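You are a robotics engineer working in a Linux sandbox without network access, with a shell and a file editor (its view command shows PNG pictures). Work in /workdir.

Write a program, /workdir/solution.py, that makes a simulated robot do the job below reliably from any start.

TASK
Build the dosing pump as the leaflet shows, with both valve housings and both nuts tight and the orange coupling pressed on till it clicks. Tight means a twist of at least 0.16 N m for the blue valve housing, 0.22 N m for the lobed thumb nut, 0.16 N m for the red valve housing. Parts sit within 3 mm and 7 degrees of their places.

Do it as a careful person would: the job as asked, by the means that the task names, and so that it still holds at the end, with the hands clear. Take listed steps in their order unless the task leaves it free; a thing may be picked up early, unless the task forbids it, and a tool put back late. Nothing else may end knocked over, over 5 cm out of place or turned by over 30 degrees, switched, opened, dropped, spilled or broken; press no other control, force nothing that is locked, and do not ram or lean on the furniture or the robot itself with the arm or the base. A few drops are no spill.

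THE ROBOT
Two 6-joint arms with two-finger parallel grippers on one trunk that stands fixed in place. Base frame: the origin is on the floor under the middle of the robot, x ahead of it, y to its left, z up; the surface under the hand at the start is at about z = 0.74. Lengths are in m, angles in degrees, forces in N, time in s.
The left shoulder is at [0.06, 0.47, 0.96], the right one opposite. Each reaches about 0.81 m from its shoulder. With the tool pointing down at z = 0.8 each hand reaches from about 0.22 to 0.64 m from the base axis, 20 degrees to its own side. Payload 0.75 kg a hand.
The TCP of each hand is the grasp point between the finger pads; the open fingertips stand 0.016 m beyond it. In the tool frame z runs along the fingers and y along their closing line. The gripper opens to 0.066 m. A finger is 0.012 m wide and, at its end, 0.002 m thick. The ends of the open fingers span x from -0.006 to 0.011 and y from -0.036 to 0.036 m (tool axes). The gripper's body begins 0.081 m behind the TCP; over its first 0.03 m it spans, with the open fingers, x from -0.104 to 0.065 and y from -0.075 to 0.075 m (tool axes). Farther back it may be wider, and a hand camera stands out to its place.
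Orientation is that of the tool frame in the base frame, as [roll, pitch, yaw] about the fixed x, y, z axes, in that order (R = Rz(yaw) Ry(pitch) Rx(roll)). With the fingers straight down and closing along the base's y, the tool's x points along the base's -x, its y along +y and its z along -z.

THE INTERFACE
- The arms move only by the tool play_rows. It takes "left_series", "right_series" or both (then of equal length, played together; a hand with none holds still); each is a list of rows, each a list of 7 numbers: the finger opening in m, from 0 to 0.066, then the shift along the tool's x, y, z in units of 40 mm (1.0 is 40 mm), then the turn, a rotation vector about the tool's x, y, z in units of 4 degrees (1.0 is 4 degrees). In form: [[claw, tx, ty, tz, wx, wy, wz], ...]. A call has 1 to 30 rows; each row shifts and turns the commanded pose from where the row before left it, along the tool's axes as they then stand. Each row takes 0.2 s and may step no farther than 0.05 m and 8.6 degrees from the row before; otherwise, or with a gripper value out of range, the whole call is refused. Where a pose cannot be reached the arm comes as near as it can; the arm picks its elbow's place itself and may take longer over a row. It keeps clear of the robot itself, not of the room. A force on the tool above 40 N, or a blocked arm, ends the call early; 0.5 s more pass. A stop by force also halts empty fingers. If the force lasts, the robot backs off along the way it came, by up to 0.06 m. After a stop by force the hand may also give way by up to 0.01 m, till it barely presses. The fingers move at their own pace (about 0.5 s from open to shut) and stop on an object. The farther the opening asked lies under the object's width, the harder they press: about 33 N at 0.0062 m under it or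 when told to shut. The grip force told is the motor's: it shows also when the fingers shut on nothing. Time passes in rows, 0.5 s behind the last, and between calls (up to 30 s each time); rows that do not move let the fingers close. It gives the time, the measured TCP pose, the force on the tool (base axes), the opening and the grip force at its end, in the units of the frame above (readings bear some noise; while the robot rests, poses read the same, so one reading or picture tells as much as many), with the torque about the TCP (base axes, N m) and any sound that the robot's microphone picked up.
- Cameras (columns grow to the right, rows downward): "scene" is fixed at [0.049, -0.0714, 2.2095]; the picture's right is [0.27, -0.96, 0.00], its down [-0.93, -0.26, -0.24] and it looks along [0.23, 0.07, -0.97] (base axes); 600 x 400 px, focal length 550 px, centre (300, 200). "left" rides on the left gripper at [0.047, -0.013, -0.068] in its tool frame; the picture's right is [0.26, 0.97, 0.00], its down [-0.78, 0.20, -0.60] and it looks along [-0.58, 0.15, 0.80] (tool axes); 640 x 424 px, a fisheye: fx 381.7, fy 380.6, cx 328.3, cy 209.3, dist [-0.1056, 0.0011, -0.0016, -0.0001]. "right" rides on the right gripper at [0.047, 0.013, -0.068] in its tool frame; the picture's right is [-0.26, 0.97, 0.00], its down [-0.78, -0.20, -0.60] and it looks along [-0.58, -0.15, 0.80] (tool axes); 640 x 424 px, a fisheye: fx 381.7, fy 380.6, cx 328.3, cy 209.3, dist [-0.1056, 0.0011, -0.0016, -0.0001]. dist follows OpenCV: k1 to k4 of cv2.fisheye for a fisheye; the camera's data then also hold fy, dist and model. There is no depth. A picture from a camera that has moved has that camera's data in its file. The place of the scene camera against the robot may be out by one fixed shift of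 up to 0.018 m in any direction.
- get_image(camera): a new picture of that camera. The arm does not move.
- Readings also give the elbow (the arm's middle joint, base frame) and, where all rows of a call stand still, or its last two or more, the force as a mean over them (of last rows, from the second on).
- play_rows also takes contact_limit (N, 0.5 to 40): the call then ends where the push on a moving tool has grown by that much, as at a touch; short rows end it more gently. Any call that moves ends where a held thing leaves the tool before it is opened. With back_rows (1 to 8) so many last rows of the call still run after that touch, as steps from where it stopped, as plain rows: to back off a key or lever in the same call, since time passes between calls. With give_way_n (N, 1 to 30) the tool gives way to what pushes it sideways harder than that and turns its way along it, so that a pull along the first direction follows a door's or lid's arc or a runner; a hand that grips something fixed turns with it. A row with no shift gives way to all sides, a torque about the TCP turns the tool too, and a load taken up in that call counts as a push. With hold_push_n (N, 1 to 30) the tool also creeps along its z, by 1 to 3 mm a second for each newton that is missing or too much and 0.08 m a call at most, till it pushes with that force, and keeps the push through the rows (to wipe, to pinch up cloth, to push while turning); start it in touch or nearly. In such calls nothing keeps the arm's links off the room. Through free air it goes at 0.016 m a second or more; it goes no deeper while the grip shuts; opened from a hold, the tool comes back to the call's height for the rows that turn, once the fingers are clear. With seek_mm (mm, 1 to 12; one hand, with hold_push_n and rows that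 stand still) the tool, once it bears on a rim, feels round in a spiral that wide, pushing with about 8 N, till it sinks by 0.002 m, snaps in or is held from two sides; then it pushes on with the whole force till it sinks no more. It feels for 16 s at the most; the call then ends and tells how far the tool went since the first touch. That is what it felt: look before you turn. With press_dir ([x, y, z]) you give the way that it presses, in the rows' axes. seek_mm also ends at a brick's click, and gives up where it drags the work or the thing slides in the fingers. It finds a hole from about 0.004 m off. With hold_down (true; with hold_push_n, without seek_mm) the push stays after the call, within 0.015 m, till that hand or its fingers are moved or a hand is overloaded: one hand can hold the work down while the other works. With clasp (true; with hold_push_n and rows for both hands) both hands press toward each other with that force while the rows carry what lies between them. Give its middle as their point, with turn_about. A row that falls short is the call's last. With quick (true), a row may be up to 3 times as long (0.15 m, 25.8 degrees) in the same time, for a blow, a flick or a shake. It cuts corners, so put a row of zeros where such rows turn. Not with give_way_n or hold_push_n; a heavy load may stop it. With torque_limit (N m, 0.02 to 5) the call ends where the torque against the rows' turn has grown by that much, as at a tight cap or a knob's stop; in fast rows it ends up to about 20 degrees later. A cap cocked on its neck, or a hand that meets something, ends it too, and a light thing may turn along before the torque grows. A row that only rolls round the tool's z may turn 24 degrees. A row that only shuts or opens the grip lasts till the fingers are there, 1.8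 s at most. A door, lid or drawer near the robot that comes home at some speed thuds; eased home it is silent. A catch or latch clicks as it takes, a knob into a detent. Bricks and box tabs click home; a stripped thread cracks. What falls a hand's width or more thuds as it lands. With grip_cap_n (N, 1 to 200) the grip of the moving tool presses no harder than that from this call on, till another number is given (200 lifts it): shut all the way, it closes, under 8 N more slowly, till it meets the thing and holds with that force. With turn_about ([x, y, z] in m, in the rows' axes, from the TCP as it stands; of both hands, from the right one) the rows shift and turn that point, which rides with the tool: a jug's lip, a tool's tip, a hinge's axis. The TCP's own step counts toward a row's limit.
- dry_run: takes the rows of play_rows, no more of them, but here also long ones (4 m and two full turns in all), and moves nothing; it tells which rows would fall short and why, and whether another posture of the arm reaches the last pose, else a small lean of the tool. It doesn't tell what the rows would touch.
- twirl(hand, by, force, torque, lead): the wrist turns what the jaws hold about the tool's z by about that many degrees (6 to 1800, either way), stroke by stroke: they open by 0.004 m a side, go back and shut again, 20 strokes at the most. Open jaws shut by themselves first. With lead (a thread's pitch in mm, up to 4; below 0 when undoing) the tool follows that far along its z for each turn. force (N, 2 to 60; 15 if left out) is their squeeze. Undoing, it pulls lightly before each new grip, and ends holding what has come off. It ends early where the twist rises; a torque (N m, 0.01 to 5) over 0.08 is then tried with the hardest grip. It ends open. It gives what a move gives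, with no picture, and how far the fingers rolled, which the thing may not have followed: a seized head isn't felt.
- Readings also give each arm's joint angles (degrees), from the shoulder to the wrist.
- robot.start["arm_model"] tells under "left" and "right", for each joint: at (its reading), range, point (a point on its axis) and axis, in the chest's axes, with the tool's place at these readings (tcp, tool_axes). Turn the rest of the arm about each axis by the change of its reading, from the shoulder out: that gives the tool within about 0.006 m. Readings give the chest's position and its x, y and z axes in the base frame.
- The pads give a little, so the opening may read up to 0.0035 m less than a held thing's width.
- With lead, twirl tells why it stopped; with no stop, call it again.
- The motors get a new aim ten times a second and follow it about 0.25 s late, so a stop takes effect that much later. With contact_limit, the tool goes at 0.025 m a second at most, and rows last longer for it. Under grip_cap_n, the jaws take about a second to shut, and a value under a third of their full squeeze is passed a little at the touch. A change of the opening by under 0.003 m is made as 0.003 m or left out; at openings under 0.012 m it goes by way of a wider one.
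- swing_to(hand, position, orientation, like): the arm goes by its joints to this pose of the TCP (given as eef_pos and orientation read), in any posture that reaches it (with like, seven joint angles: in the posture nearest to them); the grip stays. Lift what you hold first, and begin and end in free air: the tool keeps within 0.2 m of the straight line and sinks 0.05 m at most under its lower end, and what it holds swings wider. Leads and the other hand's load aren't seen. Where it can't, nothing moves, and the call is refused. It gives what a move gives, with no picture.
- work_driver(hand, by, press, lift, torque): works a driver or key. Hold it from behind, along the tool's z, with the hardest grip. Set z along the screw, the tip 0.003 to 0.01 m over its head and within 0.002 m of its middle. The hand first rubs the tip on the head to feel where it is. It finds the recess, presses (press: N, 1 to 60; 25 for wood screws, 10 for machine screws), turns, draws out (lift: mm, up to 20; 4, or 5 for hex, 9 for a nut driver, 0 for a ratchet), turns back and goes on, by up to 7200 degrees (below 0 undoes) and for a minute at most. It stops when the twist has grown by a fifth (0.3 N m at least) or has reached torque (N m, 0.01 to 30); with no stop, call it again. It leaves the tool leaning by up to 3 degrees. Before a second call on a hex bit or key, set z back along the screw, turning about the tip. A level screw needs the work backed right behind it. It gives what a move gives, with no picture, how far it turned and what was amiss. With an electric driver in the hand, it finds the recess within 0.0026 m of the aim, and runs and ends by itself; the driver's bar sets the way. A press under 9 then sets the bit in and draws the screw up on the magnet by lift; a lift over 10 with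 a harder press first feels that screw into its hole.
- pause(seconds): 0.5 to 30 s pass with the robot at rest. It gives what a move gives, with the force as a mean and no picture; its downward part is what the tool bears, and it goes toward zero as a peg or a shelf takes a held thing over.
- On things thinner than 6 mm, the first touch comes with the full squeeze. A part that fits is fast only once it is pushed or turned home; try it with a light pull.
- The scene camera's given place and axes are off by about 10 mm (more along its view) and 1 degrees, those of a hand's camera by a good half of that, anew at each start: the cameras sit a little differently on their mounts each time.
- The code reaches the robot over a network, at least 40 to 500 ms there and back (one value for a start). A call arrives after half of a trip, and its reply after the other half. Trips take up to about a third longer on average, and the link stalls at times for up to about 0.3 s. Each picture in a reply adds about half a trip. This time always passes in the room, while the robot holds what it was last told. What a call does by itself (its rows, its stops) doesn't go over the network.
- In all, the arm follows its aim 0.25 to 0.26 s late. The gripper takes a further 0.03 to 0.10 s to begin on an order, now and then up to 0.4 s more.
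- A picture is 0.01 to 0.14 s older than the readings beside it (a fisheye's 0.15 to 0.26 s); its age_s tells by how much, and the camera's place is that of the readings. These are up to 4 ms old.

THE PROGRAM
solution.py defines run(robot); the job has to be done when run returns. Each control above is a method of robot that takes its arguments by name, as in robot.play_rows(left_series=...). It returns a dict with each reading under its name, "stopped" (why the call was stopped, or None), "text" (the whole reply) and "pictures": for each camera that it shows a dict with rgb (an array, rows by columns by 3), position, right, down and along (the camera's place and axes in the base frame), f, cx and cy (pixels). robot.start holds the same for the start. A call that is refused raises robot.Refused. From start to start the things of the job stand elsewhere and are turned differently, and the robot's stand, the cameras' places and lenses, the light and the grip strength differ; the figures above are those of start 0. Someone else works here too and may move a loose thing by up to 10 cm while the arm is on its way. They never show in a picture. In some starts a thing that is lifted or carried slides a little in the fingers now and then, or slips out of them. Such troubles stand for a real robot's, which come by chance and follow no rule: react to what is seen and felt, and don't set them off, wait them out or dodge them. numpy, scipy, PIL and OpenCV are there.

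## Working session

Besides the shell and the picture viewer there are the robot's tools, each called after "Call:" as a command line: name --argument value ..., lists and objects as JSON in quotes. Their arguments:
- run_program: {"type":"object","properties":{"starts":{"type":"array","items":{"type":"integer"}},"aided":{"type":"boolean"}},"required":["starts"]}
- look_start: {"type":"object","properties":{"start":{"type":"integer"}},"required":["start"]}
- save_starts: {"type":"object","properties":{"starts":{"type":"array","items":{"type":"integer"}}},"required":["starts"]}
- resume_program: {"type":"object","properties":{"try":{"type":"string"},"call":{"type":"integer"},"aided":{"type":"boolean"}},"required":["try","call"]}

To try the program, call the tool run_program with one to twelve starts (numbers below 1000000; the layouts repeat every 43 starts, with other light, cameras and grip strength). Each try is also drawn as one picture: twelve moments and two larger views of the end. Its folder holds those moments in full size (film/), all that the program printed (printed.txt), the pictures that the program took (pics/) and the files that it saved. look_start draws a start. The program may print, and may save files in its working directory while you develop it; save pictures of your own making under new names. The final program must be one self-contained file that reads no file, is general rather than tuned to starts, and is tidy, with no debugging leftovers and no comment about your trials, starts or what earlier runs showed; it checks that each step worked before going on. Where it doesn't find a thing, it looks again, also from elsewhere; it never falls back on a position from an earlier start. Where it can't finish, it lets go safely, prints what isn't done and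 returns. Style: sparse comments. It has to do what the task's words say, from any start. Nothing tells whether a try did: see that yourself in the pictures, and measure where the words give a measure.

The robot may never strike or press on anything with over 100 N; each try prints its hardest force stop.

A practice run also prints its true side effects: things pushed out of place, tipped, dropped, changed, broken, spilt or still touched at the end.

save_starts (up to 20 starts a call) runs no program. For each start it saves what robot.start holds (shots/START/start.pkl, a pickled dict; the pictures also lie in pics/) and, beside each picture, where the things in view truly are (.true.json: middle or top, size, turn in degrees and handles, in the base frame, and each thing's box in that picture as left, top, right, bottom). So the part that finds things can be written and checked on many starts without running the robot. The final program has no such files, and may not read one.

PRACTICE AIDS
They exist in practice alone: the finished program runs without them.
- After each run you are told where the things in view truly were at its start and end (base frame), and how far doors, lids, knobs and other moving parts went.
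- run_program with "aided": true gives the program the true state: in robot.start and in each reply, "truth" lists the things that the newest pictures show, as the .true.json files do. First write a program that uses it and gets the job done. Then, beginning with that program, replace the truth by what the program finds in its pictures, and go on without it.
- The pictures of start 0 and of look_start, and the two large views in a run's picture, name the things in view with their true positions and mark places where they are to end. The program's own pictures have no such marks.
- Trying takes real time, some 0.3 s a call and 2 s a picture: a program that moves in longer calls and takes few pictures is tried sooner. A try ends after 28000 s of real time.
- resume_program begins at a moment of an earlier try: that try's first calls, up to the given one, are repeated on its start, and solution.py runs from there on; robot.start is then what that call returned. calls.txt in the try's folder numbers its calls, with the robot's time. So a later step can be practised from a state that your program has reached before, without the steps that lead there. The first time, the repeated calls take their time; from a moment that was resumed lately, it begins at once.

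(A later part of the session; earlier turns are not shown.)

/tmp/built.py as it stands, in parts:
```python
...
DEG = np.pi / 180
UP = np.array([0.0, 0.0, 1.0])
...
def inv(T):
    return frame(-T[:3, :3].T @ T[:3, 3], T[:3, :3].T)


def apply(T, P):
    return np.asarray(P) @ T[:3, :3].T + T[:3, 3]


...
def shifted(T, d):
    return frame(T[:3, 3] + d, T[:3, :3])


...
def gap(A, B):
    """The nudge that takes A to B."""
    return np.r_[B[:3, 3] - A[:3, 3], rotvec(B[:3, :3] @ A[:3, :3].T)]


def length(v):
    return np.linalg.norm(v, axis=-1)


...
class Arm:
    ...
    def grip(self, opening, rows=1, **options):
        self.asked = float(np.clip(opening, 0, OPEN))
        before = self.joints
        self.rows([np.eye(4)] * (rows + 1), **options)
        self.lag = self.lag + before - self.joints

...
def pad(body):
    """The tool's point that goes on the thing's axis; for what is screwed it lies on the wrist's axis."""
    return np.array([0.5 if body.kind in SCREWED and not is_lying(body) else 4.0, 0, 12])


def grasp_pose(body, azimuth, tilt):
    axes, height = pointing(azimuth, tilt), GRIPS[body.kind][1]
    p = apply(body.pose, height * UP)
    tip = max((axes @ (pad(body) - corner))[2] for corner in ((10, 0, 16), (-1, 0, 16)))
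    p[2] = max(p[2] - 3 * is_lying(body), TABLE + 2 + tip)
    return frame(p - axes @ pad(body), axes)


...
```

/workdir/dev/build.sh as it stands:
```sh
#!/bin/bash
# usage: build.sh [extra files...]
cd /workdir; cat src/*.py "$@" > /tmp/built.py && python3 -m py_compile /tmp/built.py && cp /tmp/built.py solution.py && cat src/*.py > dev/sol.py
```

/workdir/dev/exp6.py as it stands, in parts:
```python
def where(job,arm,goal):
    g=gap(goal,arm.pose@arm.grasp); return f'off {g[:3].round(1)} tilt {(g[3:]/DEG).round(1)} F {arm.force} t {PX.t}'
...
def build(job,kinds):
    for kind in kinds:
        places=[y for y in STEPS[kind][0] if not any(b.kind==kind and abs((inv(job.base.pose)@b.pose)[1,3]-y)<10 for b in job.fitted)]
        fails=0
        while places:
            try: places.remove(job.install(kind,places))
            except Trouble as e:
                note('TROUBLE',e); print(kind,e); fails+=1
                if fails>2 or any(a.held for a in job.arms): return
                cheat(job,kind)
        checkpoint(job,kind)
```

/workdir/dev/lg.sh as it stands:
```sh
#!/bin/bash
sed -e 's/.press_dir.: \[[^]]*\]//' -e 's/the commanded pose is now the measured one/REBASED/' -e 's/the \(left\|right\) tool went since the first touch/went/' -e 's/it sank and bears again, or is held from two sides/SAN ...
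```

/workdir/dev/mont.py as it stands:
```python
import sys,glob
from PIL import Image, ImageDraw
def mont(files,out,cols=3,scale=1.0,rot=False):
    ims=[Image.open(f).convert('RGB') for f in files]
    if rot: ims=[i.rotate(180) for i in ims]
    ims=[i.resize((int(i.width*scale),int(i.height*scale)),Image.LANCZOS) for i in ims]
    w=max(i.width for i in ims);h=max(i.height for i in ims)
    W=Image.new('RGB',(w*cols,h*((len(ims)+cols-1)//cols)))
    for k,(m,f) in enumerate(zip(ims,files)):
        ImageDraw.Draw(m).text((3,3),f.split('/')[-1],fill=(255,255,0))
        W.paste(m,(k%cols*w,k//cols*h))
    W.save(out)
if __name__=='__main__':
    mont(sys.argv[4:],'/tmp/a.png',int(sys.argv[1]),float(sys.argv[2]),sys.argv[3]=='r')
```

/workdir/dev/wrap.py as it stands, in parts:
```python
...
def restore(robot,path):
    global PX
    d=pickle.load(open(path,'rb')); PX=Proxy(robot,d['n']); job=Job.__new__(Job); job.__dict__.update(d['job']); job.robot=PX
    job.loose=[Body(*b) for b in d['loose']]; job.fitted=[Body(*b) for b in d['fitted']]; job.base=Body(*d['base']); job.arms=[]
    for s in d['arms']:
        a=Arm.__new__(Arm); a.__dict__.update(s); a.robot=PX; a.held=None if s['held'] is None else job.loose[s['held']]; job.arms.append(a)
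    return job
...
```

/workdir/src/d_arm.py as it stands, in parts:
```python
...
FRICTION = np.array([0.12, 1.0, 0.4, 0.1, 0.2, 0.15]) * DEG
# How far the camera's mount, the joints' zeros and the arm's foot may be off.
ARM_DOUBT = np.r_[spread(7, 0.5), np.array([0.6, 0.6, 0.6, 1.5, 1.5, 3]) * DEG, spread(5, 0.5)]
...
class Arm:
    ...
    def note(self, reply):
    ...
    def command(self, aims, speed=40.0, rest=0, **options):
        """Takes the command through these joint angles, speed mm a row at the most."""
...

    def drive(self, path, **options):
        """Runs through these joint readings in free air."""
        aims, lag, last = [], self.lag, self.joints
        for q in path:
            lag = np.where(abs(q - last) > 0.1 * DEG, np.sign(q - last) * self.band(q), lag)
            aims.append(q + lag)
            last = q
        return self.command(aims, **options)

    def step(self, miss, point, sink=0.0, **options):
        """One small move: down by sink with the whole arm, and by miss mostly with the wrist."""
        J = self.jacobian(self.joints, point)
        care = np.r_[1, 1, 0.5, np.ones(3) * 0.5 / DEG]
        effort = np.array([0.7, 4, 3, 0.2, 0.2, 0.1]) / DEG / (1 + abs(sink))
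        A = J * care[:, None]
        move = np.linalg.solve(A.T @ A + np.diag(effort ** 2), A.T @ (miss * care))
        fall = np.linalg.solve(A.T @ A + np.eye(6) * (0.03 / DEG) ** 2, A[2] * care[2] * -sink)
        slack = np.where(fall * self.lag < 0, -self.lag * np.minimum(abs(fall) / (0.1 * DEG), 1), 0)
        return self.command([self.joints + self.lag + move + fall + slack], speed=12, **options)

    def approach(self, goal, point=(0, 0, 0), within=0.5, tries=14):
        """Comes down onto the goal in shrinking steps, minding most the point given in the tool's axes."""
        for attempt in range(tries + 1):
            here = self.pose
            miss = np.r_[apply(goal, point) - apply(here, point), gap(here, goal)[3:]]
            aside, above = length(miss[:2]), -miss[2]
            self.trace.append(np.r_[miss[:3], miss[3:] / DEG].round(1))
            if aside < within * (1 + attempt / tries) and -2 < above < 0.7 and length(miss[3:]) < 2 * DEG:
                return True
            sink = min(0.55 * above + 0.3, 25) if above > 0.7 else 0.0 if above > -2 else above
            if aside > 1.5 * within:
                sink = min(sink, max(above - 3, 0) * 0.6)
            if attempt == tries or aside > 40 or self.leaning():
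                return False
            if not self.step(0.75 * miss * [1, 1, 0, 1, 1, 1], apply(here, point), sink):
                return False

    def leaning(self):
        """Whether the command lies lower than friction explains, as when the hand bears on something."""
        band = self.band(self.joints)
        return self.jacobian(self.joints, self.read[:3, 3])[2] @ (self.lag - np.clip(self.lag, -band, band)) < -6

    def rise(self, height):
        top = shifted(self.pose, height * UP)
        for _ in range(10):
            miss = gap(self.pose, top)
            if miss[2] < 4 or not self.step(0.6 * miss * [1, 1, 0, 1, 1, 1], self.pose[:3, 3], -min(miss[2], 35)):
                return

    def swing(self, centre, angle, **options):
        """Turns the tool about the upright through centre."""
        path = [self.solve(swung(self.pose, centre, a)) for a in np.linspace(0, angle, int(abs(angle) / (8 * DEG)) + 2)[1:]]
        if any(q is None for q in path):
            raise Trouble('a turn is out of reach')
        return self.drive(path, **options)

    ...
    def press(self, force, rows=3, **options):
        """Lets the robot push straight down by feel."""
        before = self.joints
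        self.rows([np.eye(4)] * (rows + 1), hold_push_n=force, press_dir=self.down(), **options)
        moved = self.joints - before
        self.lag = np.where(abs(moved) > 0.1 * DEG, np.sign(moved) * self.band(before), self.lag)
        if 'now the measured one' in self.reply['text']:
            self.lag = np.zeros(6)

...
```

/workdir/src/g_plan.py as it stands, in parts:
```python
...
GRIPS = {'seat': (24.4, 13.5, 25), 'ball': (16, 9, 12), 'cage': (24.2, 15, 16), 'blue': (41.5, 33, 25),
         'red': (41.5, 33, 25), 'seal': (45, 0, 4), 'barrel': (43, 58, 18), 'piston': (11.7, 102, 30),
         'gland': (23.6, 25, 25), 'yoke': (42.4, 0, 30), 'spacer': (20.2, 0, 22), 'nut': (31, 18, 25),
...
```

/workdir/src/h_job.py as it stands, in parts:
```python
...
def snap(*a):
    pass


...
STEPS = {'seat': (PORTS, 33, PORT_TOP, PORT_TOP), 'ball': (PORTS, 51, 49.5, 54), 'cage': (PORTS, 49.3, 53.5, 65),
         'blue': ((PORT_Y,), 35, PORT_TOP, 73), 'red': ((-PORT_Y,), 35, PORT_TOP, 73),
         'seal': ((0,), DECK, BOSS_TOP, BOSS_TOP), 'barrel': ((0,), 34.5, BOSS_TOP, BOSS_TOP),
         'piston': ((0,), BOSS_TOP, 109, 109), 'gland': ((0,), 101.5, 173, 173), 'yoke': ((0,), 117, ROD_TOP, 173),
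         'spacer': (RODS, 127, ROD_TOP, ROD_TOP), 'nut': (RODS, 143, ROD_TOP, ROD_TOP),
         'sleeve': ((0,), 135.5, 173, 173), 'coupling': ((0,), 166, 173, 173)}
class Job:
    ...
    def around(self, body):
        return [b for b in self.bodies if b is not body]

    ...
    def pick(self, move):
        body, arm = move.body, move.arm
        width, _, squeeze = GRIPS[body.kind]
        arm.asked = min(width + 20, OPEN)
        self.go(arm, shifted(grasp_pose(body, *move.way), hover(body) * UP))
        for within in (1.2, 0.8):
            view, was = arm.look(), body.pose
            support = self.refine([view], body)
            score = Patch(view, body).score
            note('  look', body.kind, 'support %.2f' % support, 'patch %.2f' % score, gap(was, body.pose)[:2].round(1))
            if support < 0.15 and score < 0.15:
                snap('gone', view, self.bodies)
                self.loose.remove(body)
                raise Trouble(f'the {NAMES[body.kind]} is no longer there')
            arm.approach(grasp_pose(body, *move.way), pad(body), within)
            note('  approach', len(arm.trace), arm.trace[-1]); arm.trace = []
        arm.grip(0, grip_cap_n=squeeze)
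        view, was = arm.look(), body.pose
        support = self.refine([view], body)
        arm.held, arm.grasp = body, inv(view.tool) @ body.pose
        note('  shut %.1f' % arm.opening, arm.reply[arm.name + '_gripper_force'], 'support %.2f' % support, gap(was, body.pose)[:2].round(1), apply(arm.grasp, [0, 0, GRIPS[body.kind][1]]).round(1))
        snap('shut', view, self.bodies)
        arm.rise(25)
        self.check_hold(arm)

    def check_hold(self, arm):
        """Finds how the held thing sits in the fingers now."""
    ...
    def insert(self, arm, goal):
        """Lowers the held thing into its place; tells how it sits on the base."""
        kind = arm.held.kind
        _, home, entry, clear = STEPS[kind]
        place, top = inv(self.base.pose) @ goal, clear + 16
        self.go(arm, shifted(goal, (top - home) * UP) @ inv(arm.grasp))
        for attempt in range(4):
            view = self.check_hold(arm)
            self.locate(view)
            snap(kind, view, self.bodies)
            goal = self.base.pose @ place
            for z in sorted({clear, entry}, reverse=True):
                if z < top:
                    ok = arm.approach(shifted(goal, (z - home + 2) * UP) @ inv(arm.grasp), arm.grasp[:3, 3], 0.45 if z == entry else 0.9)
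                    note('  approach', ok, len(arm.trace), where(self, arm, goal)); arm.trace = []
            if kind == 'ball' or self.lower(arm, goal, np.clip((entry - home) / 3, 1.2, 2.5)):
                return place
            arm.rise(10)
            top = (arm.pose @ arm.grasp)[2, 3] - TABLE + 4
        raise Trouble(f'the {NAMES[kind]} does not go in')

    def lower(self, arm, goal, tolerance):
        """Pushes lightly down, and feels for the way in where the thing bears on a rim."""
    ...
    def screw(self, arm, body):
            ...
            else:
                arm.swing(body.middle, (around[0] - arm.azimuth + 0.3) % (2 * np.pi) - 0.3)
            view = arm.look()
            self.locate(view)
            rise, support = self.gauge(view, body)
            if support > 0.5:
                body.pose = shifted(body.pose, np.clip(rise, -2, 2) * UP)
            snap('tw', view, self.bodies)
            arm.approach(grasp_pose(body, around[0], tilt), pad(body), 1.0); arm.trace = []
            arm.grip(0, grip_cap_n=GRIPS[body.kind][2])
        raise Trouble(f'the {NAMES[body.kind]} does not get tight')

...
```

```bash
cd /workdir; dev/lg.sh 023_start0 220
```

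```text
 770 [ -0.92   2.62 -13.35   1.37   0.61  -1.27] q [-30.1   56.17  66.42 -49.8   25.85  71.76] lag [ 0.39  1.71 -2.5   2.3   0.83 -1.27] [-5.4  2.6  2.7]
 771 [ -5.1    2.82 -10.64   1.54   0.93  -1.48] q [-29.95  57.1   65.24 -49.93  25.74  71.89] lag [ 0.39  1.48 -1.9   1.46  0.88 -0.38] [-6.6  2.6  2.9]
 772 [-5.71  2.21 -9.83  1.66  0.91 -1.31] q [-29.79  57.29  65.07 -50.4   25.95  72.5 ] lag [ 0.37  1.51 -1.94  2.49  1.3  -1.51] [-5.4  2.1  1.6]
 773 [ -5.84   2.46 -10.12   1.83   1.    -1.32] q [-29.8  57.4  65.  -50.6  26.   72.7] lag [ 0.43  1.54 -2.04  2.6   1.44 -1.57] [-1.9 -0.2  2.9]
 774 [-5.3   1.74 -7.93  1.42  0.72 -1.14] q [-29.76  57.49  64.89 -49.94  26.21  72.21] lag [ 0.43  1.57 -2.13  2.08  1.32 -1.19] [-6.2  2.1  2.7]
 775 [-5.7   1.43 -7.92  1.54  0.7  -1.08] q [-29.7  57.6  64.7 -49.9  26.4  72.3] lag [ 0.43  1.53 -2.07  1.91  1.22 -1.14] [-6.3  3.3  3.1]
 776 [-5.91  1.53 -7.92  1.54  0.7  -1.07] q [-29.66  57.6   64.72 -50.17  26.38  72.46] lag [ 0.39  1.57 -2.23  2.48  1.41 -1.47] [-5.9  2.8  2.5]
 777 [-5.71  1.34 -7.72  1.45  0.65 -1.07] q [-29.67  57.58  64.74 -49.97  26.4   72.28] lag [ 0.41  1.62 -2.37  2.04  1.43 -1.17] [-5.6  2.8  2.4]
 778 [-6.2   1.45 -8.33  1.46  0.65 -1.07] q [-29.65  57.6   64.57 -49.74  26.51  72.03] lag [ 0.4   1.63 -2.32  1.82  1.28 -0.92] [-7.4  3.3  2.7]
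 779 [-6.31  1.25 -8.43  1.46  0.65 -0.97] q [-29.61  57.61  64.52 -49.77  26.63  72.15] lag [ 0.35  1.66 -2.37  2.16  1.33 -1.36] [-6.8  1.8  2.3]
 780 [-6.51  1.25 -8.53  1.46  0.66 -0.97] q [-29.6   57.63  64.45 -49.71  26.67  72.09] lag [ 0.31  1.68 -2.38  2.13  1.35 -1.3 ] [-5.5  3.6  2.9]
 781 [-6.72  1.57 -8.66  1.61  0.58 -0.84] q [-29.5  57.8  64.1 -49.6  27.   72. ] lag [ 0.18  1.55 -2.1   2.11  1.08 -1.3 ] [-6.6  3.6  2.9]
 782 [-6.6   0.98 -7.84  1.29  0.33 -0.86] q [-29.54  57.83  64.03 -48.92  27.17  71.3 ] lag [ 0.16  1.52 -2.08  1.84  1.23 -0.97] [-5.4  3.2  3.2]
 783 [-6.49  1.29 -7.74  1.32  0.27 -0.79] q [-29.54  57.89  63.93 -48.92  27.29  71.28] lag [ 0.12  1.46 -2.    1.91  1.24 -1.05] [-6.3  2.6  1.8]
 784 [  2.85  -4.04 -14.64   0.28  -1.4   -0.83] q [-29.57  55.39  66.71 -46.37  28.36  68.43] lag [ 0.16 -0.62 -1.77  2.26  1.55 -1.49] [ 6.9 -3.2 -3.6]
 785 [  5.33  -4.77 -20.04   0.37  -1.77  -0.69] q [-29.6  54.5  67.4 -45.9  28.9  67.8] lag [ 0.19 -1.03 -1.39  2.61  1.39 -1.88] [ 6.6 -3.1 -2.9]
 786 [  5.13  -5.83 -22.46   0.12  -1.92  -1.08] q [-29.55  54.    67.65 -45.09  28.93  66.72] lag [ 0.07 -1.05 -1.29  2.02  0.99 -1.11] [ 5.2 -3.  -4.5]
 787 [  3.83  -5.76 -25.67   0.21  -1.45  -1.41] q [-29.6   53.63  67.87 -45.02  28.43  66.56] lag [ 0.04 -0.9  -1.2   1.22  0.78 -0.13] [ 7.7 -3.4 -3.4]
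 788 [  2.93  -4.9  -26.67   0.41  -0.77  -1.39] q [-29.68  53.55  68.08 -45.85  27.75  67.64] lag [ 0.01 -0.78 -1.03  0.71  0.46  0.27] [ 4.6 -2.6 -2.1]
 789 [  1.52  -4.17 -26.96   0.8   -0.    -1.78] q [-29.78  53.52  68.47 -47.21  26.6   68.94] lag [ 0.02 -0.67 -1.17  0.88  0.75 -0.11] [ 7.  -2.8 -4.1]
 790 [  2.5   -3.81 -26.15   1.23   0.22  -1.79] q [-29.8  53.6  68.8 -48.7  26.2  70.5] lag [ 0.   -0.66 -1.21  1.65  0.78 -0.92] [ 6.8 -3.4 -2.5]
 791 [  2.71  -3.71 -25.94   1.32   0.27  -1.69] q [-29.8  53.5  69.  -49.1  26.1  70.9] lag [-0.03 -0.47 -1.42  2.34  0.84 -1.55] [ 6.4 -3.  -2.3]
 792 [  3.39  -4.22 -25.23   1.02   0.19  -1.76] q [-29.84  53.37  69.34 -48.86  25.94  70.67] lag [-0.02 -0.27 -1.61  2.68  1.   -1.88] [ 3.  -1.4 -1.9]
 793 [  3.49  -5.5  -23.62   0.82  -0.07  -2.02] q [-29.8   53.44  69.39 -48.35  25.93  70.  ] lag [-0.05 -0.23 -1.48  2.52  1.2  -1.58] [ 3.7 -1.8 -2.6]
```

```bash
cd /workdir && python3 - <<'E'
s=open('src/d_arm.py').read()
s=s.replace('''    def drive(self, path, **options):
        """Runs through these joint readings in free air."""''','''    def settle_lag(self, before):
        """A joint that has moved since then is led by just its friction."""
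        moved, band = self.joints - before, self.band(self.joints)
        self.lag = np.where(abs(moved) > STIR, np.sign(moved) * band, np.clip(self.lag, -1.3 * band, 1.3 * band))

    def drive(self, path, free=True, **options):
        """Runs through these joint readings."""''')
s=s.replace('''        return self.command(aims, **options)
''','''        done = self.command(aims, **options)
        if done and free:
            self.lag = lag
        return done
''')
s=s.replace('''        return self.command([self.joints + self.lag + move + fall + slack], speed=12, **options)
''','''        before = self.joints
        done = self.command([self.joints + self.lag + move + fall + slack], speed=12)
        self.settle_lag(before)
        return done
''').replace("def step(self, miss, point, sink=0.0, **options):","def step(self, miss, point, sink=0.0):")
s=s.replace('''        moved = self.joints - before
        self.lag = np.where(abs(moved) > 0.1 * DEG, np.sign(moved) * self.band(before), self.lag)
''','''        self.settle_lag(before)
''')
s=s.replace("# How far the camera's","STIR = np.array([0.05, 0.1, 0.13, 0.2, 0.15, 0.2]) * DEG\n# How far the camera's")
old=s[s.index("    def approach("):s.index("    def rise(")]
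s=s.replace(old,'''    def approach(self, goal, point=(0, 0, 0), within=0.5, tries=14):
        """Comes down onto the goal in shrinking steps, minding most the point given in the tool's axes."""
        lowest, pushed = np.inf, 0.0
        for attempt in range(tries + 1):
            here = self.pose
            miss = np.r_[apply(goal, point) - apply(here, point), gap(here, goal)[3:]]
            aside, above, bound = length(miss[:2]), -miss[2], within * (1 + attempt / tries)
            self.trace.append(np.r_[miss[:3], miss[3:] / DEG].round(1))
            if aside < bound and -2 < above < 0.4 + bound and length(miss[3:]) < 2 * DEG:
                return True
            if above < lowest - 0.5:
                lowest, pushed = above, 0.0
            sink = min(0.6 * above + 0.3, 30) if above > 0.7 else 0.0 if above > -2 else above
            if aside > 1.5 * bound:
                sink = min(sink, max(above - 3, 0) * 0.7)
            if attempt == tries or aside > 40 or pushed > 9:
                return False
            pushed += max(sink, 0)
            if not self.step(0.75 * miss * [1, 1, 0, 1, 1, 1], apply(here, point), sink):
                return False

''')
s=s.replace("return self.drive(path, **options)","return self.drive(path, free=self.asked > 0, **options)")
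open('src/d_arm.py','w').write(s)
s=open('src/h_job.py').read()
s=s.replace("arm.approach(grasp_pose(body, around[0], tilt), pad(body), 1.0); arm.trace = []","arm.approach(grasp_pose(body, around[0], tilt), pad(body), 1.4); note('  approach', len(arm.trace), arm.trace[-1]); arm.trace = []")
open('src/h_job.py','w').write(s)
s=open('dev/exp6.py').read()
s=s.replace("if fails>2 or","if fails>2 or 'no longer' not in str(e) or")
open('dev/exp6.py','w').write(s)
E
cat > dev/m.py <<'E'
def run(robot):
    job=restore(robot,'/workdir/runs/022_start0/ck_red.pkl')
    build(job,list(STEPS)[5:])
E
dev/build.sh dev/wrap.py dev/exp6.py dev/m.py
```

```text
(no output)
```

Call:
resume_program --try "022_start0" --call 765

```text
start 0: the program ran to its end; ended at 1193 s after 22 calls; force stops 0; side effects: dp seal is still touched; picture: runs/024_start0/film.png
truly, at the start (base frame, m): valve seat middle [0.314, -0.034, 0.75], turned -112.0 degrees; ball cage middle [0.251, -0.158, 0.751], turned 132.0 degrees; brass spacer middle [0.586, -0.173, 0.745], turned 118.0 degrees; valve seat middle [0.463, 0.46, 0.75], turned 104.0 degrees; valve ball middle [0.328, -0.109, 0.748], turned 100.0 degrees; ball cage middle [0.594, 0.192, 0.751], turned -46.0 degrees; brass spacer middle [0.267, -0.231, 0.745], turned -31.0 degrees; barrel seal middle [0.598, 0.082, 0.744], turned -136.0 degrees; pump barrel middle [0.355, 0.393, 0.777], turned -92.0 degrees; pump piston middle [0.57, -0.07, 0.805], turned 78.0 degrees; rod gland middle [0.466, -0.273, 0.757], turned 128.0 degrees; pump yoke middle [0.287, -0.443, 0.745], turned 44.0 degrees; stroke sleeve middle [0.399, -0.301, 0.751], turned 3.0 degrees; blue valve housing middle [0.427, 0.316, 0.765],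 turned 36.0 degrees; lobed thumb nut middle [0.438, -0.411, 0.752], turned 111.0 degrees; red valve housing middle [0.463, 0.238, 0.761], turned 49.0 degrees
truly, at the end (base frame, m): brass spacer middle [0.586, -0.173, 0.745], turned 118.0 degrees; brass spacer middle [0.267, -0.231, 0.745], turned -31.0 degrees; barrel seal middle [0.596, 0.082, 0.769], turned -139.0 degrees; pump piston middle [0.57, -0.07, 0.805], turned 78.0 degrees; rod gland middle [0.466, -0.273, 0.757], turned 128.0 degrees; pump yoke middle [0.287, -0.443, 0.745], turned 44.0 degrees; stroke sleeve middle [0.399, -0.301, 0.751], turned 3.0 degrees; blue valve housing middle [0.43, 0.051, 0.794], turned -2.0 degrees; lobed thumb nut middle [0.438, -0.411, 0.752], turned 111.0 degrees; red valve housing middle [0.427, -0.153, 0.803], turned 57.0 degrees; lobed thumb nut middle [0.336, -0.253, 0.752], turned -10.0 degrees; rod coupling middle [0.3, -0.177, 0.752], turned 109.0 degrees; leaflet middle [0.762, 0.011, 0.873], turned -86.0 degrees; pump block middle [0.429, -0.051, 0.814], turned -91.0 degrees; ball rest middle [0.395, 0.175, 0.744], turned -90.0 degrees
seal the seal slipped out
```

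```bash
cd /workdir; dev/lg.sh 024_start0 150 | grep -v "^ *[0-9]*   \(look\|base\)" | cut -c1-130| head -170
```

```text
 765 MOVE seal left cost 13.0 [-60.  43.] at [597.  79. 744.] to [428. -53. 767.]
 774   approach 5 [-0.6  0.  -1.5  0.   0.4 -0. ]
 782   approach 8 [ 0.2 -0.3  0.5  0.1  0.2  0.2]
 784   shut 28.8 4.5 support 0.26 [ 1.8 -2.4] [ 8.8  1.1 20.2]
 787 TROUBLE the seal slipped out
```

```bash
cd /workdir/runs/024_start0; python3 ../../dev/mont.py 2 1 n o_*
```

```text
(no output)
```

View /tmp/a.png

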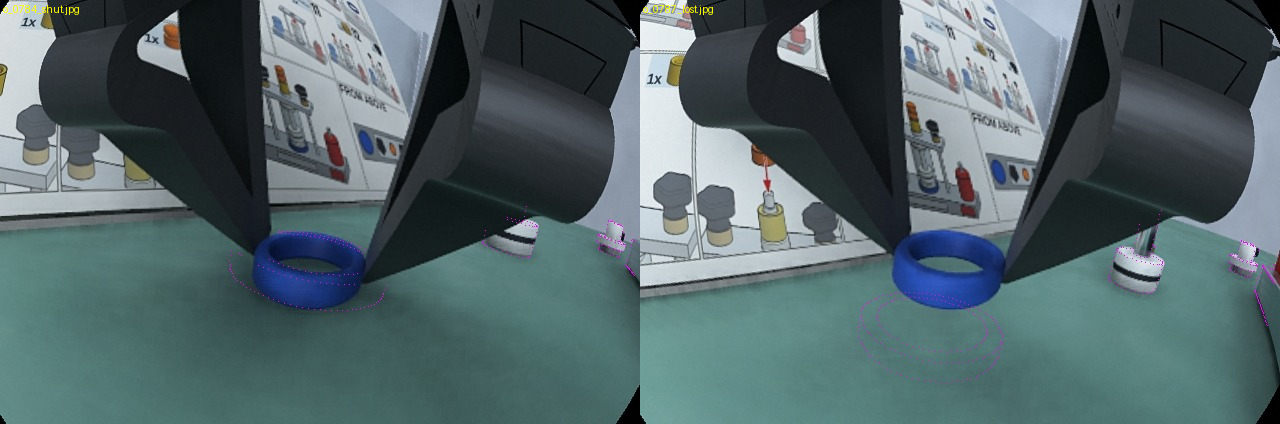

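```bash
cd /workdir && python3 - <<'E'
s=open('src/h_job.py').read()
s=s.replace("        arm.grip(0, grip_cap_n=squeeze)\n","        arm.grip(width - 2 if body.kind == 'seal' else 0, grip_cap_n=squeeze)\n")
s=s.replace('''            if kind == 'ball' or self.lower(''','''            if kind == 'seal':
                ok = arm.approach(shifted(goal, 1.5 * UP) @ inv(arm.grasp), arm.grasp[:3, 3], 1.0)
                note('  approach', ok, len(arm.trace), where(self, arm, goal)); arm.trace = []
                snap('in', self.check_hold(arm), self.bodies)
            if kind in ('ball', 'seal') or self.lower(''')
open('src/h_job.py','w').write(s)
s=open('src/g_plan.py').read()
s=s.replace("'seal': (45, 0, 4)","'seal': (45, 0, 15)")
open('src/g_plan.py','w').write(s)
E
dev/build.sh dev/wrap.py dev/exp6.py dev/m.py
```

```text
(no output)
```

Call:
resume_program --try "022_start0" --call 765

```text
start 0: the program ran to its end; ended at 3806 s after 1207 calls; force stops 0; side effects: none; picture: runs/025_start0/film.png
truly, at the start (base frame, m): valve seat middle [0.314, -0.034, 0.75], turned -112.0 degrees; ball cage middle [0.251, -0.158, 0.751], turned 132.0 degrees; brass spacer middle [0.586, -0.173, 0.745], turned 118.0 degrees; valve seat middle [0.463, 0.46, 0.75], turned 104.0 degrees; valve ball middle [0.328, -0.109, 0.748], turned 100.0 degrees; ball cage middle [0.594, 0.192, 0.751], turned -46.0 degrees; brass spacer middle [0.267, -0.231, 0.745], turned -31.0 degrees; barrel seal middle [0.598, 0.082, 0.744], turned -136.0 degrees; pump barrel middle [0.355, 0.393, 0.777], turned -92.0 degrees; pump piston middle [0.57, -0.07, 0.805], turned 78.0 degrees; rod gland middle [0.466, -0.273, 0.757], turned 128.0 degrees; pump yoke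 middle [0.287, -0.443, 0.745], turned 44.0 degrees; stroke sleeve middle [0.399, -0.301, 0.751], turned 3.0 degrees; blue valve housing middle [0.427, 0.316, 0.765], turned 36.0 degrees; lobed thumb nut middle [0.438, -0.411, 0.752], turned 111.0 degrees; red valve housing middle [0.463, 0.238, 0.761], turned 49.0 degrees
truly, at the end (base frame, m): brass spacer middle [0.429, -0.003, 0.865], turned 35.0 degrees; brass spacer middle [0.429, -0.099, 0.865], turned -24.0 degrees; barrel seal middle [0.599, 0.082, 0.744], turned -138.0 degrees; pump barrel middle [0.429, -0.051, 0.805], turned 115.0 degrees; pump piston middle [0.43, -0.051, 0.847], turned 92.0 degrees; rod gland middle [0.43, -0.051, 0.851], turned 177.0 degrees; pump yoke middle [0.429, -0.051, 0.855], turned -91.0 degrees; stroke sleeve middle [0.399, -0.301, 0.751], turned 3.0 degrees; blue valve housing middle [0.43, 0.051, 0.794], turned -2.0 degrees; lobed thumb nut middle [0.438, -0.411, 0.752], turned 111.0 degrees; red valve housing middle [0.428, -0.153, 0.803], turned 57.0 degrees; lobed thumb nut middle [0.516, -0.095, 0.752], turned -110.0 degrees; rod coupling middle [0.3, -0.177, 0.752], turned 109.0 degrees; pump block middle [0.429, -0.051, 0.814], turned -91.0 degrees; ball rest middle [0.395, 0.175, 0.744], turned -90.0 degrees; leaflet middle [0.762, 0.011, 0.873], turned -86.0 degrees
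nut the nut does not get tight
```

```bash
cd /workdir; dev/lg.sh 025_start0 150 | grep -v "^ *[0-9]*   \(look\|base\)" | cut -c1-130| head -170
```

```text
 765 MOVE seal left cost 13.0 [-60.  43.] at [597.  79. 744.] to [428. -53. 767.]
 774   approach 5 [-0.6  0.8 -1.6 -0.   0.3  0.2]
 779   approach 5 [ 0.1 -0.5  0.5  0.2 -0.3 -0.4]
 781   shut 42.8 0.1 support 0.55 [1.7 0.1] [ 9.8  0.8 19. ]
 784   hold 42.8 support 0.15 -> 0.15 [-0.2 -0.1 -0.3] [ 0.   0.6 -0. ]
 787   hold 42.8 support 0.29 -> 0.29 [ 0.1 -0.2  0.1] [ 0. -0. -0.]
 800   approach False 14 off [ 1.3 -1.5 26.4] tilt [-0.3 -0.1  0.1] F [ 0.9 -2.1  0.7] t 1210.4
 804   approach True 5 off [ 0.1 -0.5  1.3] tilt [ 0.1 -0.1  0.2] F [-3.7  8.9  2.1] t 1214.7
 805   hold 42.8 support 0.17 -> 0.35 [-1.9  0.2 -3.2] [ 0.  5. -0.]
 809   gauge seal support 0.25 [ 0.1  0.2 -1.8] z 25.2
 809 CHECKPOINT seal t 1219.2
 809 MOVE barrel left cost 6.9 [84. 22.] at [356. 391. 777.] to [426. -53. 776.]
 816   approach 5 [ 0.2 -0.4 -0.9  0.2  0.3  0.1]
 817   approach 1 [ 0.2 -0.2 -0.9  0.2  0.3  0.1]
 819   shut 42.0 15.3 support 0.58 [-1.   0.8] [ 4.8  0.1 11.5]
 822   hold 42.0 support 0.54 -> 0.54 [ 0.4  0.1 -0.2] [-0.   0.3  0. ]
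 826   hold 42.0 support 0.73 -> 0.73 [ 0.3  0.4 -0.5] [-0.1  0.2  0. ]
 840   approach False 15 off [ 1.2 -0.2  9.4] tilt [-0.  -0.1  0.1] F [-1.3  0.8 -0.2] t 1260.5
 841   press off [ 2.8 -3.6  7.6] tilt [-1.  -0.5  0.3] F [ 0.9 -2.9  3.9] t 1262.3
 842     >> {'hold_push_n': 4, , 'seek_mm': 3} went: [-0.0007, 0.0017, -0.0137] | stop3: SANK; REBASED
 842   seek off [ 1.9 -2.8 -6.1] tilt [-1.4 -0.2 -0.1] F [-4.8  6.2 -0.7] t 1267.7
 843   hold 42.0 support 0.43 -> 0.72 [ 3.2 -0.2 -1.8] [ 0.   3.1 -0. ]
 847   gauge barrel support 0.48 [-0.3 -0.1 -2.8] z 31.7
 847 CHECKPOINT barrel t 1272.7
 847 MOVE piston right cost 3.8 [36. 22.] at [569. -74. 806.] to [427. -53. 782.]
 857   approach 6 [-1.   0.5 -0.5  0.1 -0.1  0.3]
 863   approach 6 [ 0.2  0.8 -0.6  0.6 -0.4 -0.1]
 865   shut 11.1 33.0 support 0.62 [0.5 1.1] [ 5.  -0.  13.2]
 867   hold 11.1 support 0.71 -> 0.71 [-0.4  0.1 -0.1] [ 0.  -0.2 -0. ]
 870   hold 11.1 support 0.75 -> 0.75 [ 0.1 -0.  -0.5] [ 0.1  0.2 -0. ]
 884   approach False 15 off [ 1.4  0.3 72.5] tilt [ 0.4 -0.4  0. ] F [ 0.1 -0.5 -2.4] t 1318.2
 885   press off [ 4.8  8.6 60. ] tilt [ 2.2 -1.6  0.1] F [2.  1.  8.3] t 1321.4
 886   press off [ 5.5  9.3 60. ] tilt [ 2.4 -1.7  0.1] F [ 2.1  0.4 10.2] t 1324.7
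 887     >> {'hold_push_n': 4, , 'seek_mm': 3} went: [0.0006, 0.0001, -0.001]
 887   seek off [ 5.8  9.4 58.8] tilt [ 2.4 -1.6 -0.8] F [-3.  -2.6  4.3] t 1341.7
 888   press off [ 5.9  9.6 58.8] tilt [ 2.4 -1.5  0.2] F [-4.3 -4.2  4.4] t 1344.9
 889     >> {'hold_push_n': 4, , 'seek_mm': 3} went: [-0.0001, 0.0011, -0.0026]
 889   seek off [ 6.8 10.4 56.4] tilt [ 2.3 -2.   1. ] F [ 2.9  1.3 10.1] t 1362.5
 890   press off [ 2.   5.9 55.9] tilt [ 1.6 -1.1  0.3] F [-1.2 -2.   0.3] t 1365.8
 893   hold 11.1 support 0.58 -> 0.58 [-2.1  0.5  0.1] [-0.2 -1.   0.1]
 903   approach True 11 off [ 0.1 -0.7 69.4] tilt [ 0.5 -0.5 -0. ] F [ 0.9  0.7 -0.8] t 1379.0
 904   press off [ 0.5  1.4 62.4] tilt [ 1.  -0.7  0. ] F [ 0.  -0.3  4.1] t 1382.2
 905   press off [-0.8  0.2 56.8] tilt [ 0.6 -0.4  0. ] F [-2.  -3.5  0.5] t 1385.5
 906   press off [ 0.5  2.3 55.8] tilt [ 1.1 -0.8  0.1] F [-0.5 -1.7  5. ] t 1388.8
 907     >> {'hold_push_n': 4, , 'seek_mm': 3} went: [-0.0018, -0.0043, -0.0572] | stop3: SANK; REBASED
 907   seek off [-3.7 -3.1 -1.1] tilt [0.5 0.3 0.3] F [2.  1.6 0.4] t 1399.4
 908   hold 11.1 support 0.77 -> 0.77 [ 0.6 -0.  -0.5] [ 0.   0.4 -0. ]
 913   gauge piston support 0.67 [-0.3  0.3  1.1] z 43.1
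 913 CHECKPOINT piston t 1405.0
 913 MOVE gland right cost 5.6 [24.  8.] at [ 463. -277.  757.] to [427. -54. 842.]
 920   approach 5 [ 0.7 -0.5  0.4 -0.   0.  -0.1]
 924   approach 4 [ 0.1  0.5  1.9 -0.2  0.3  0. ]
 926   shut 22.5 22.9 support 0.64 [-0.4  0.5] [ 3.6  0.3 10.3]
 929   hold 22.5 support 0.58 -> 0.58 [ 0.  -0.  -0.1] [ 0. -0. -0.]
 932   hold 22.5 support 0.57 -> 0.57 [ 0.   0.  -0.2] [-0.   0.2 -0. ]
 935   approach True 4 off [-0.  -0.3 72.2] tilt [-0.2 -0.   0.2] F [6.5 6.8 1.8] t 1430.5
 936   press off [ 1.6  0.9 50.2] tilt [ 0.5 -0.7 -0. ] F [2.9 2.8 1.3] t 1433.7
 937   press off [ 2.1  1.9 34. ] tilt [ 0.9 -1.1  0. ] F [0.  0.6 2.6] t 1436.9
 938   press off [ 2.1  2.  18. ] tilt [ 0.8 -0.9  0.1] F [1.2 0.5 4.2] t 1440.2
 939   press off [ 2.   2.2 10.3] tilt [ 0.9 -1.1  0. ] F [ 0.9 -0.3  3. ] t 1442.4
 940   press off [2.2 2.7 9.5] tilt [ 1.  -1.1  0. ] F [ 1.3 -0.5  5.5] t 1444.2
 941     >> {'hold_push_n': 4, , 'seek_mm': 3} went: [-0.0003, 0.0007, -0.0161] | stop3: SANK; REBASED
 941   seek off [ 1.8  3.2 -7. ] tilt [ 1.  -1.   0.1] F [3.8 3.6 6.6] t 1449.5
 942   hold 22.5 support 0.51 -> 0.51 [-0.  -0.3 -0.2] [ 0.   0.1 -0. ]
 946   gauge gland support 0.68 [-0.1  0.3 -4.8] z 96.7
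 946 CHECKPOINT gland t 1454.2
 946 MOVE yoke right cost 5.1 [44.03 -8.  ] at [ 283. -445.  745.] to [427. -54. 857.]
 953   approach 5 [ 1.3  0.1  0.1 -0.2 -0.1 -0. ]
 959   approach 6 [-0.6  0.7  0.7 -0.3  0.3 -0.1]
 961   shut 41.4 33.1 support 0.66 [-0.8  0.8] [ 3.5  0.1 18. ]
 964   hold 41.4 support 0.84 -> 0.84 [ 0.3  0.2 -0.5] [ 0.  -0.1  0.1]
 967   hold 41.4 support 0.84 -> 0.84 [ 0.3 -0.1 -0.1] [ 0.  -0.2  0. ]
 974   approach True 8 off [ 1.3 -0.3 57.8] tilt [-1.   0.8  0.1] F [ 6.7  6.1 -1.2] t 1489.6
 981   approach True 8 off [ 0.4 -0.2 34.5] tilt [-0.6  0.3  0.2] F [3.7 4.  0.6] t 1497.2
 982   press off [ 1.2  0.9 18. ] tilt [-0.  -0.6 -0. ] F [ 1.5 -0.1  1.4] t 1500.4
 983   press off [ 1.2  0.9 15.5] tilt [-0.  -0.6 -0. ] F [-1.7 -4.4  2.6] t 1502.8
 984     >> {'hold_push_n': 4, , 'seek_mm': 3} went: [-0.0002, 0.0, -0.0215] | stop3: SANK; REBASED
 984   seek off [ 1.1  0.8 -5.8] tilt [-1.2  0.4  0.1] F [2.5 1.7 6.3] t 1509.2
 985   hold 41.4 support 0.84 -> 0.84 [ 0.1  0.  -0.1] [ 0.   0.1 -0. ]
 989   gauge yoke support 0.79 [-0.5  0.1 -5.2] z 111.8
 989 CHECKPOINT yoke t 1513.6
 989 MOVE spacer right cost 5.5 [36.  0.] at [ 264. -234.  746.] to [ 427. -104.  867.]
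 996   approach 5 [-0.4  0.2 -0.8 -0.3  0.3  0.1]
 997   approach 1 [-0.3  0.5 -0.8 -0.3  0.3  0.1]
 999   shut 18.9 18.9 support 0.52 [-0.4  0.4] [ 5.4  0.2 18.8]
1002   hold 18.9 support 0.54 -> 0.73 [ 0.3  0.2 -1.1] [ 0.  -2.3  0. ]
1005   hold 18.9 support 0.80 -> 0.80 [ 0.1 -0.  -0.1] [-0.   0.2  0. ]
1011   approach True 7 off [ 0.5  0.1 25.1] tilt [-0.1 -0.   0. ] F [-2.  -2.9  0.3] t 1542.2
1012   press off [ 1.2  1.2 20.3] tilt [-0.  -0.2  0.1] F [-3.  -1.4  0.1] t 1545.1
1013   press off [ 1.4  1.1 19.3] tilt [-0.2 -0.3  0.1] F [-3.4 -3.8 -1. ] t 1547.5
1014     >> {'hold_push_n': 4, , 'seek_mm': 3} went: [-0.0004, -0.0013, -0.0054] | stop3: SANK; REBASED
1014   seek off [ 1.  -0.4 13.9] tilt [-1.   0.5 -0.2] F [1.7 1.  7.7] t 1555.8
1015   press off [ 0.9 -0.4 14. ] tilt [-0.9  0.5 -0.2] F [1.9 2.8 5.7] t 1557.8
1016     >> {'hold_push_n': 4, , 'seek_mm': 3} went: [-0.0002, -0.0002, -0.0212] | stop3: SANK; REBASED
1016   seek off [ 1.1 -0.1 -7.3] tilt [-0.2 -0.7 -0.6] F [2.8 3.5 3.6] t 1573.8
1017   hold 18.7 support 0.62 -> 0.62 [-0.1 -0.1 -0. ] [ 0.   0.4 -0. ]
1021   gauge spacer support 0.71 [-0.8 -0.  -4.7] z 122.3
1021 MOVE spacer right cost 5.8 [24. 15.] at [ 583. -178.  746.] to [429.  -6. 867.]
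1028   approach 5 [ 0.2  0.4 -0.5 -0.1  0.3 -0.1]
1032   approach 4 [-0.7 -0.4 -0.6 -0.5  0.8 -0.1]
1034   shut 18.9 19.8 support 0.46 [-0.9  1.9] [ 7.4  0.3 18.9]
1037   hold 18.9 support 0.42 -> 0.69 [ 0.   0.1 -0.9] [ 0.  -1.6 -0. ]
1040   hold 18.9 support 0.71 -> 0.71 [ 0.1 -0.  -0.1] [-0.   0.4 -0. ]
1053   approach True 14 off [ 0.7  0.2 25.3] tilt [ 0.  -0.  -0.2] F [ 0.6 -0.9 -1.2] t 1614.8
1054   press off [ 3.   2.7 16.2] tilt [ 1.  -0.9 -0.2] F [2.3 1.1 2.7] t 1617.6
1055   press off [3.8 3.  5.2] tilt [ 1.3 -1.1 -0.2] F [-0.4 -2.3  5.3] t 1619.8
1056   press off [3.9 2.9 5.1] tilt [ 1.3 -1.1 -0.2] F [-3.2 -5.7  5.5] t 1621.4
1057     >> {'hold_push_n': 4, , 'seek_mm': 3} went: [0.001, -0.0002, -0.0032]
1057   seek off [ 4.8  3.1 -9.5] tilt [ 2.3 -1.2  1.1] F [-2.2  4.   4.4] t 1640.3
1058   hold 18.7 support 0.46 -> 0.74 [0.6 0.1 0. ] [0.  4.1 0. ]
1062   gauge spacer support 0.71 [ 0.5 -0.4 -4.1] z 122.9
1062 CHECKPOINT spacer t 1645.2
1062 MOVE nut right cost 3.4 [385.88   0.  ] at [ 333. -256.  752.] to [ 423. -103.  883.]
1069   approach 5 [ 0.1 -0.8 -0.5 -0.3  0.1 -0. ]
1070   approach 1 [ 0.3 -0.5 -0.5 -0.3  0.1 -0. ]
1072   shut 32.8 22.7 support 0.58 [-1.   1.3] [-0.1  0.3 11.5]
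1075   hold 32.8 support 0.55 -> 0.55 [ 0.3 -0.  -0.1] [-0.   0.1  0. ]
1078   hold 32.8 support 0.66 -> 0.66 [ 0.2  0.1 -0.1] [-0.  -0.1  0. ]
1089   approach True 12 off [ 0.7 -0.3  7.3] tilt [ 0.3 -0.3 -0.2] F [ 2.1  1.5 -0.4] t 1677.3
1090   press off [2.5 2.8 5.9] tilt [ 1.  -0.9  0.1] F [3.9 2.3 1.8] t 1678.9
1091     >> {'hold_push_n': 4, , 'seek_mm': 3} went: [-0.0009, -0.0029, -0.0021] | stop3: SANK; REBASED
1091   seek off [2.7 0.1 3.2] tilt [ 1.6 -2.1  0.6] F [-1.5  0.   5.3] t 1691.0
1092   press off [2.6 0.  3.2] tilt [ 1.6 -2.1  0.6] F [-0.2  0.1  3.1] t 1692.6
1093     >> {'hold_push_n': 4, , 'seek_mm': 3} went: [0.0011, -0.0022, 0.0016]
1093   seek off [ 3.9 -2.4  4.5] tilt [ 0.9 -3.1  0.5] F [-5.4 -6.4  1.3] t 1710.0
1094   press off [ 2.2 -0.4  3.7] tilt [ 1.  -2.9  0.7] F [-3.2 -3.4 11.4] t 1711.6
1097   hold 32.5 support 0.31 -> 0.31 [ 0.1 -0.   0.4] [ 0.  0. -0.]
1111   approach False 15 off [-0.4 -0.5  7.1] tilt [ 1.5 -1.6  0. ] F [-1.8 -2.2  0.4] t 1729.2
1112   press off [0.8 0.1 3.9] tilt [ 1.6 -1.8 -0. ] F [ 0.1 -1.2 14.8] t 1730.8
1113   press off [ 0.5 -0.2  4.1] tilt [ 1.6 -1.7 -0. ] F [-1.9 -3.1 -3.4] t 1732.4
1114     >> {'hold_push_n': 4, , 'seek_mm': 3} went: [-0.0006, 0.0104, 0.0021]
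1114   seek off [ 0.6 10.6  5.8] tilt [ 1.4 -1.9 -0.2] F [ 0.3 -0.3 10.1] t 1746.2
1115   press off [ 0.3 10.5  5.9] tilt [ 1.4 -1.8 -0.2] F [-3.3 -3.7  1.2] t 1747.8
1116     >> {'hold_push_n': 4, , 'seek_mm': 3} went: [0.0003, 0.0023, -0.011] | stop3: SANK; REBASED
1116   seek off [ 0.8 13.  -5. ] tilt [ 1.4 -1.8 -0.3] F [5.3 3.8 7.6] t 1753.8
1117   hold 32.5 support 0.30 -> 0.30 [ 0.5 -0.1  1.1] [-0.   0.1  0. ]
1118   stroke -94 [-0.6 -0.7  7.9] [ 0.03 -0.04  0.  ] 32.5
1119     >> {} heard: thud
1121   strokes right 0.0 [165.09 -74.91]
1124   gauge nut support 0.11 [0.5 0.4 3.7] z 146.7
1129   approach 6 [-0.4 -0.3 -2.2 -0.5  0.8  0.1]
1132   stroke 120 [ 7.   6.2 -0.1] [-0.08  0.03 -0.02] 0.0
1135   gauge nut support 0.14 [ 0.1  0.4 -1.1] z 141.9
1139   approach 5 [-0.  -1.1 -0.6 -0.5  0.5  0.4]
1142   stroke 121 [2.7 2.1 1.7] [-0.06  0.1  -0.01] 0.0
1145   gauge nut support 0.13 [0.  0.2 3.2] z 146.2
1147   approach 3 [ 0.   1.   0.3  0.   0.  -0.2]
1150   stroke 120 [-2.1 -2.4  0.3] [ 0.07 -0.01 -0.01] 0.0
1153   gauge nut support 0.13 [-0.2  0.1  3.6] z 146.6
1156   approach 4 [-1.2 -0.7 -1.1 -0.2  0.1 -0.1]
1159   stroke 120 [-2.2 -4.   0.2] [0.02 0.09 0.03] 0.0
1163   gauge nut support 0.18 [-0.1 -0.2  3.4] z 146.4
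1165   approach 3 [ 0.9  0.9  1.1  0.2 -0.7 -0. ]
1168   stroke 120 [-3.1 -2.7 -1.2] [ 0.06 -0.09  0.03] 0.0
1172   gauge nut support 0.17 [-0.1 -0.   2.5] z 145.5
1175   approach 4 [-0.5  0.5  1.8  0.4 -0.2  0.1]
1178   stroke 120 [ 2.5  1.8 -1.5] [-0.17  0.12 -0.05] 0.0
1182   gauge nut support 0.15 [-0.3  0.3  5.1] z 148.1
1186   approach 5 [-0.9  0.4  1.5  0.5 -0.2  0.2]
1189   stroke 120 [-1.5 -0.3  0. ] [0.06 0.05 0.01] 0.0
1193   gauge nut support 0.16 [ 0.3  0.4 -2.1] z 140.9
1196   approach 4 [ 0.5  0.5  1.7  1.  -0.9 -0.1]
1199   stroke 120 [-1.4 -1.2 -3. ] [ 0.13 -0.11  0.05] 0.0
1202   gauge nut support 0.10 [0.4 0.7 1.3] z 144.3
1202   approach 1 [-0.5  1.  -0.3  1.3 -0.8  0.4]
1205   stroke 120 [-4.4 -6.  -1.2] [ 0.11 -0.11  0.01] 0.0
1209   gauge nut support 0.13 [0.1 0.6 1.2] z 144.2
1209   approach 1 [-0.3  0.8 -0.8  1.4 -1.1  0. ]
1212   stroke 120 [-5.2 -7.2 -1.9] [ 0.09 -0.04  0.01] 0.0
1216   gauge nut support 0.13 [ 0.1  0.7 -1.3] z 141.7
```

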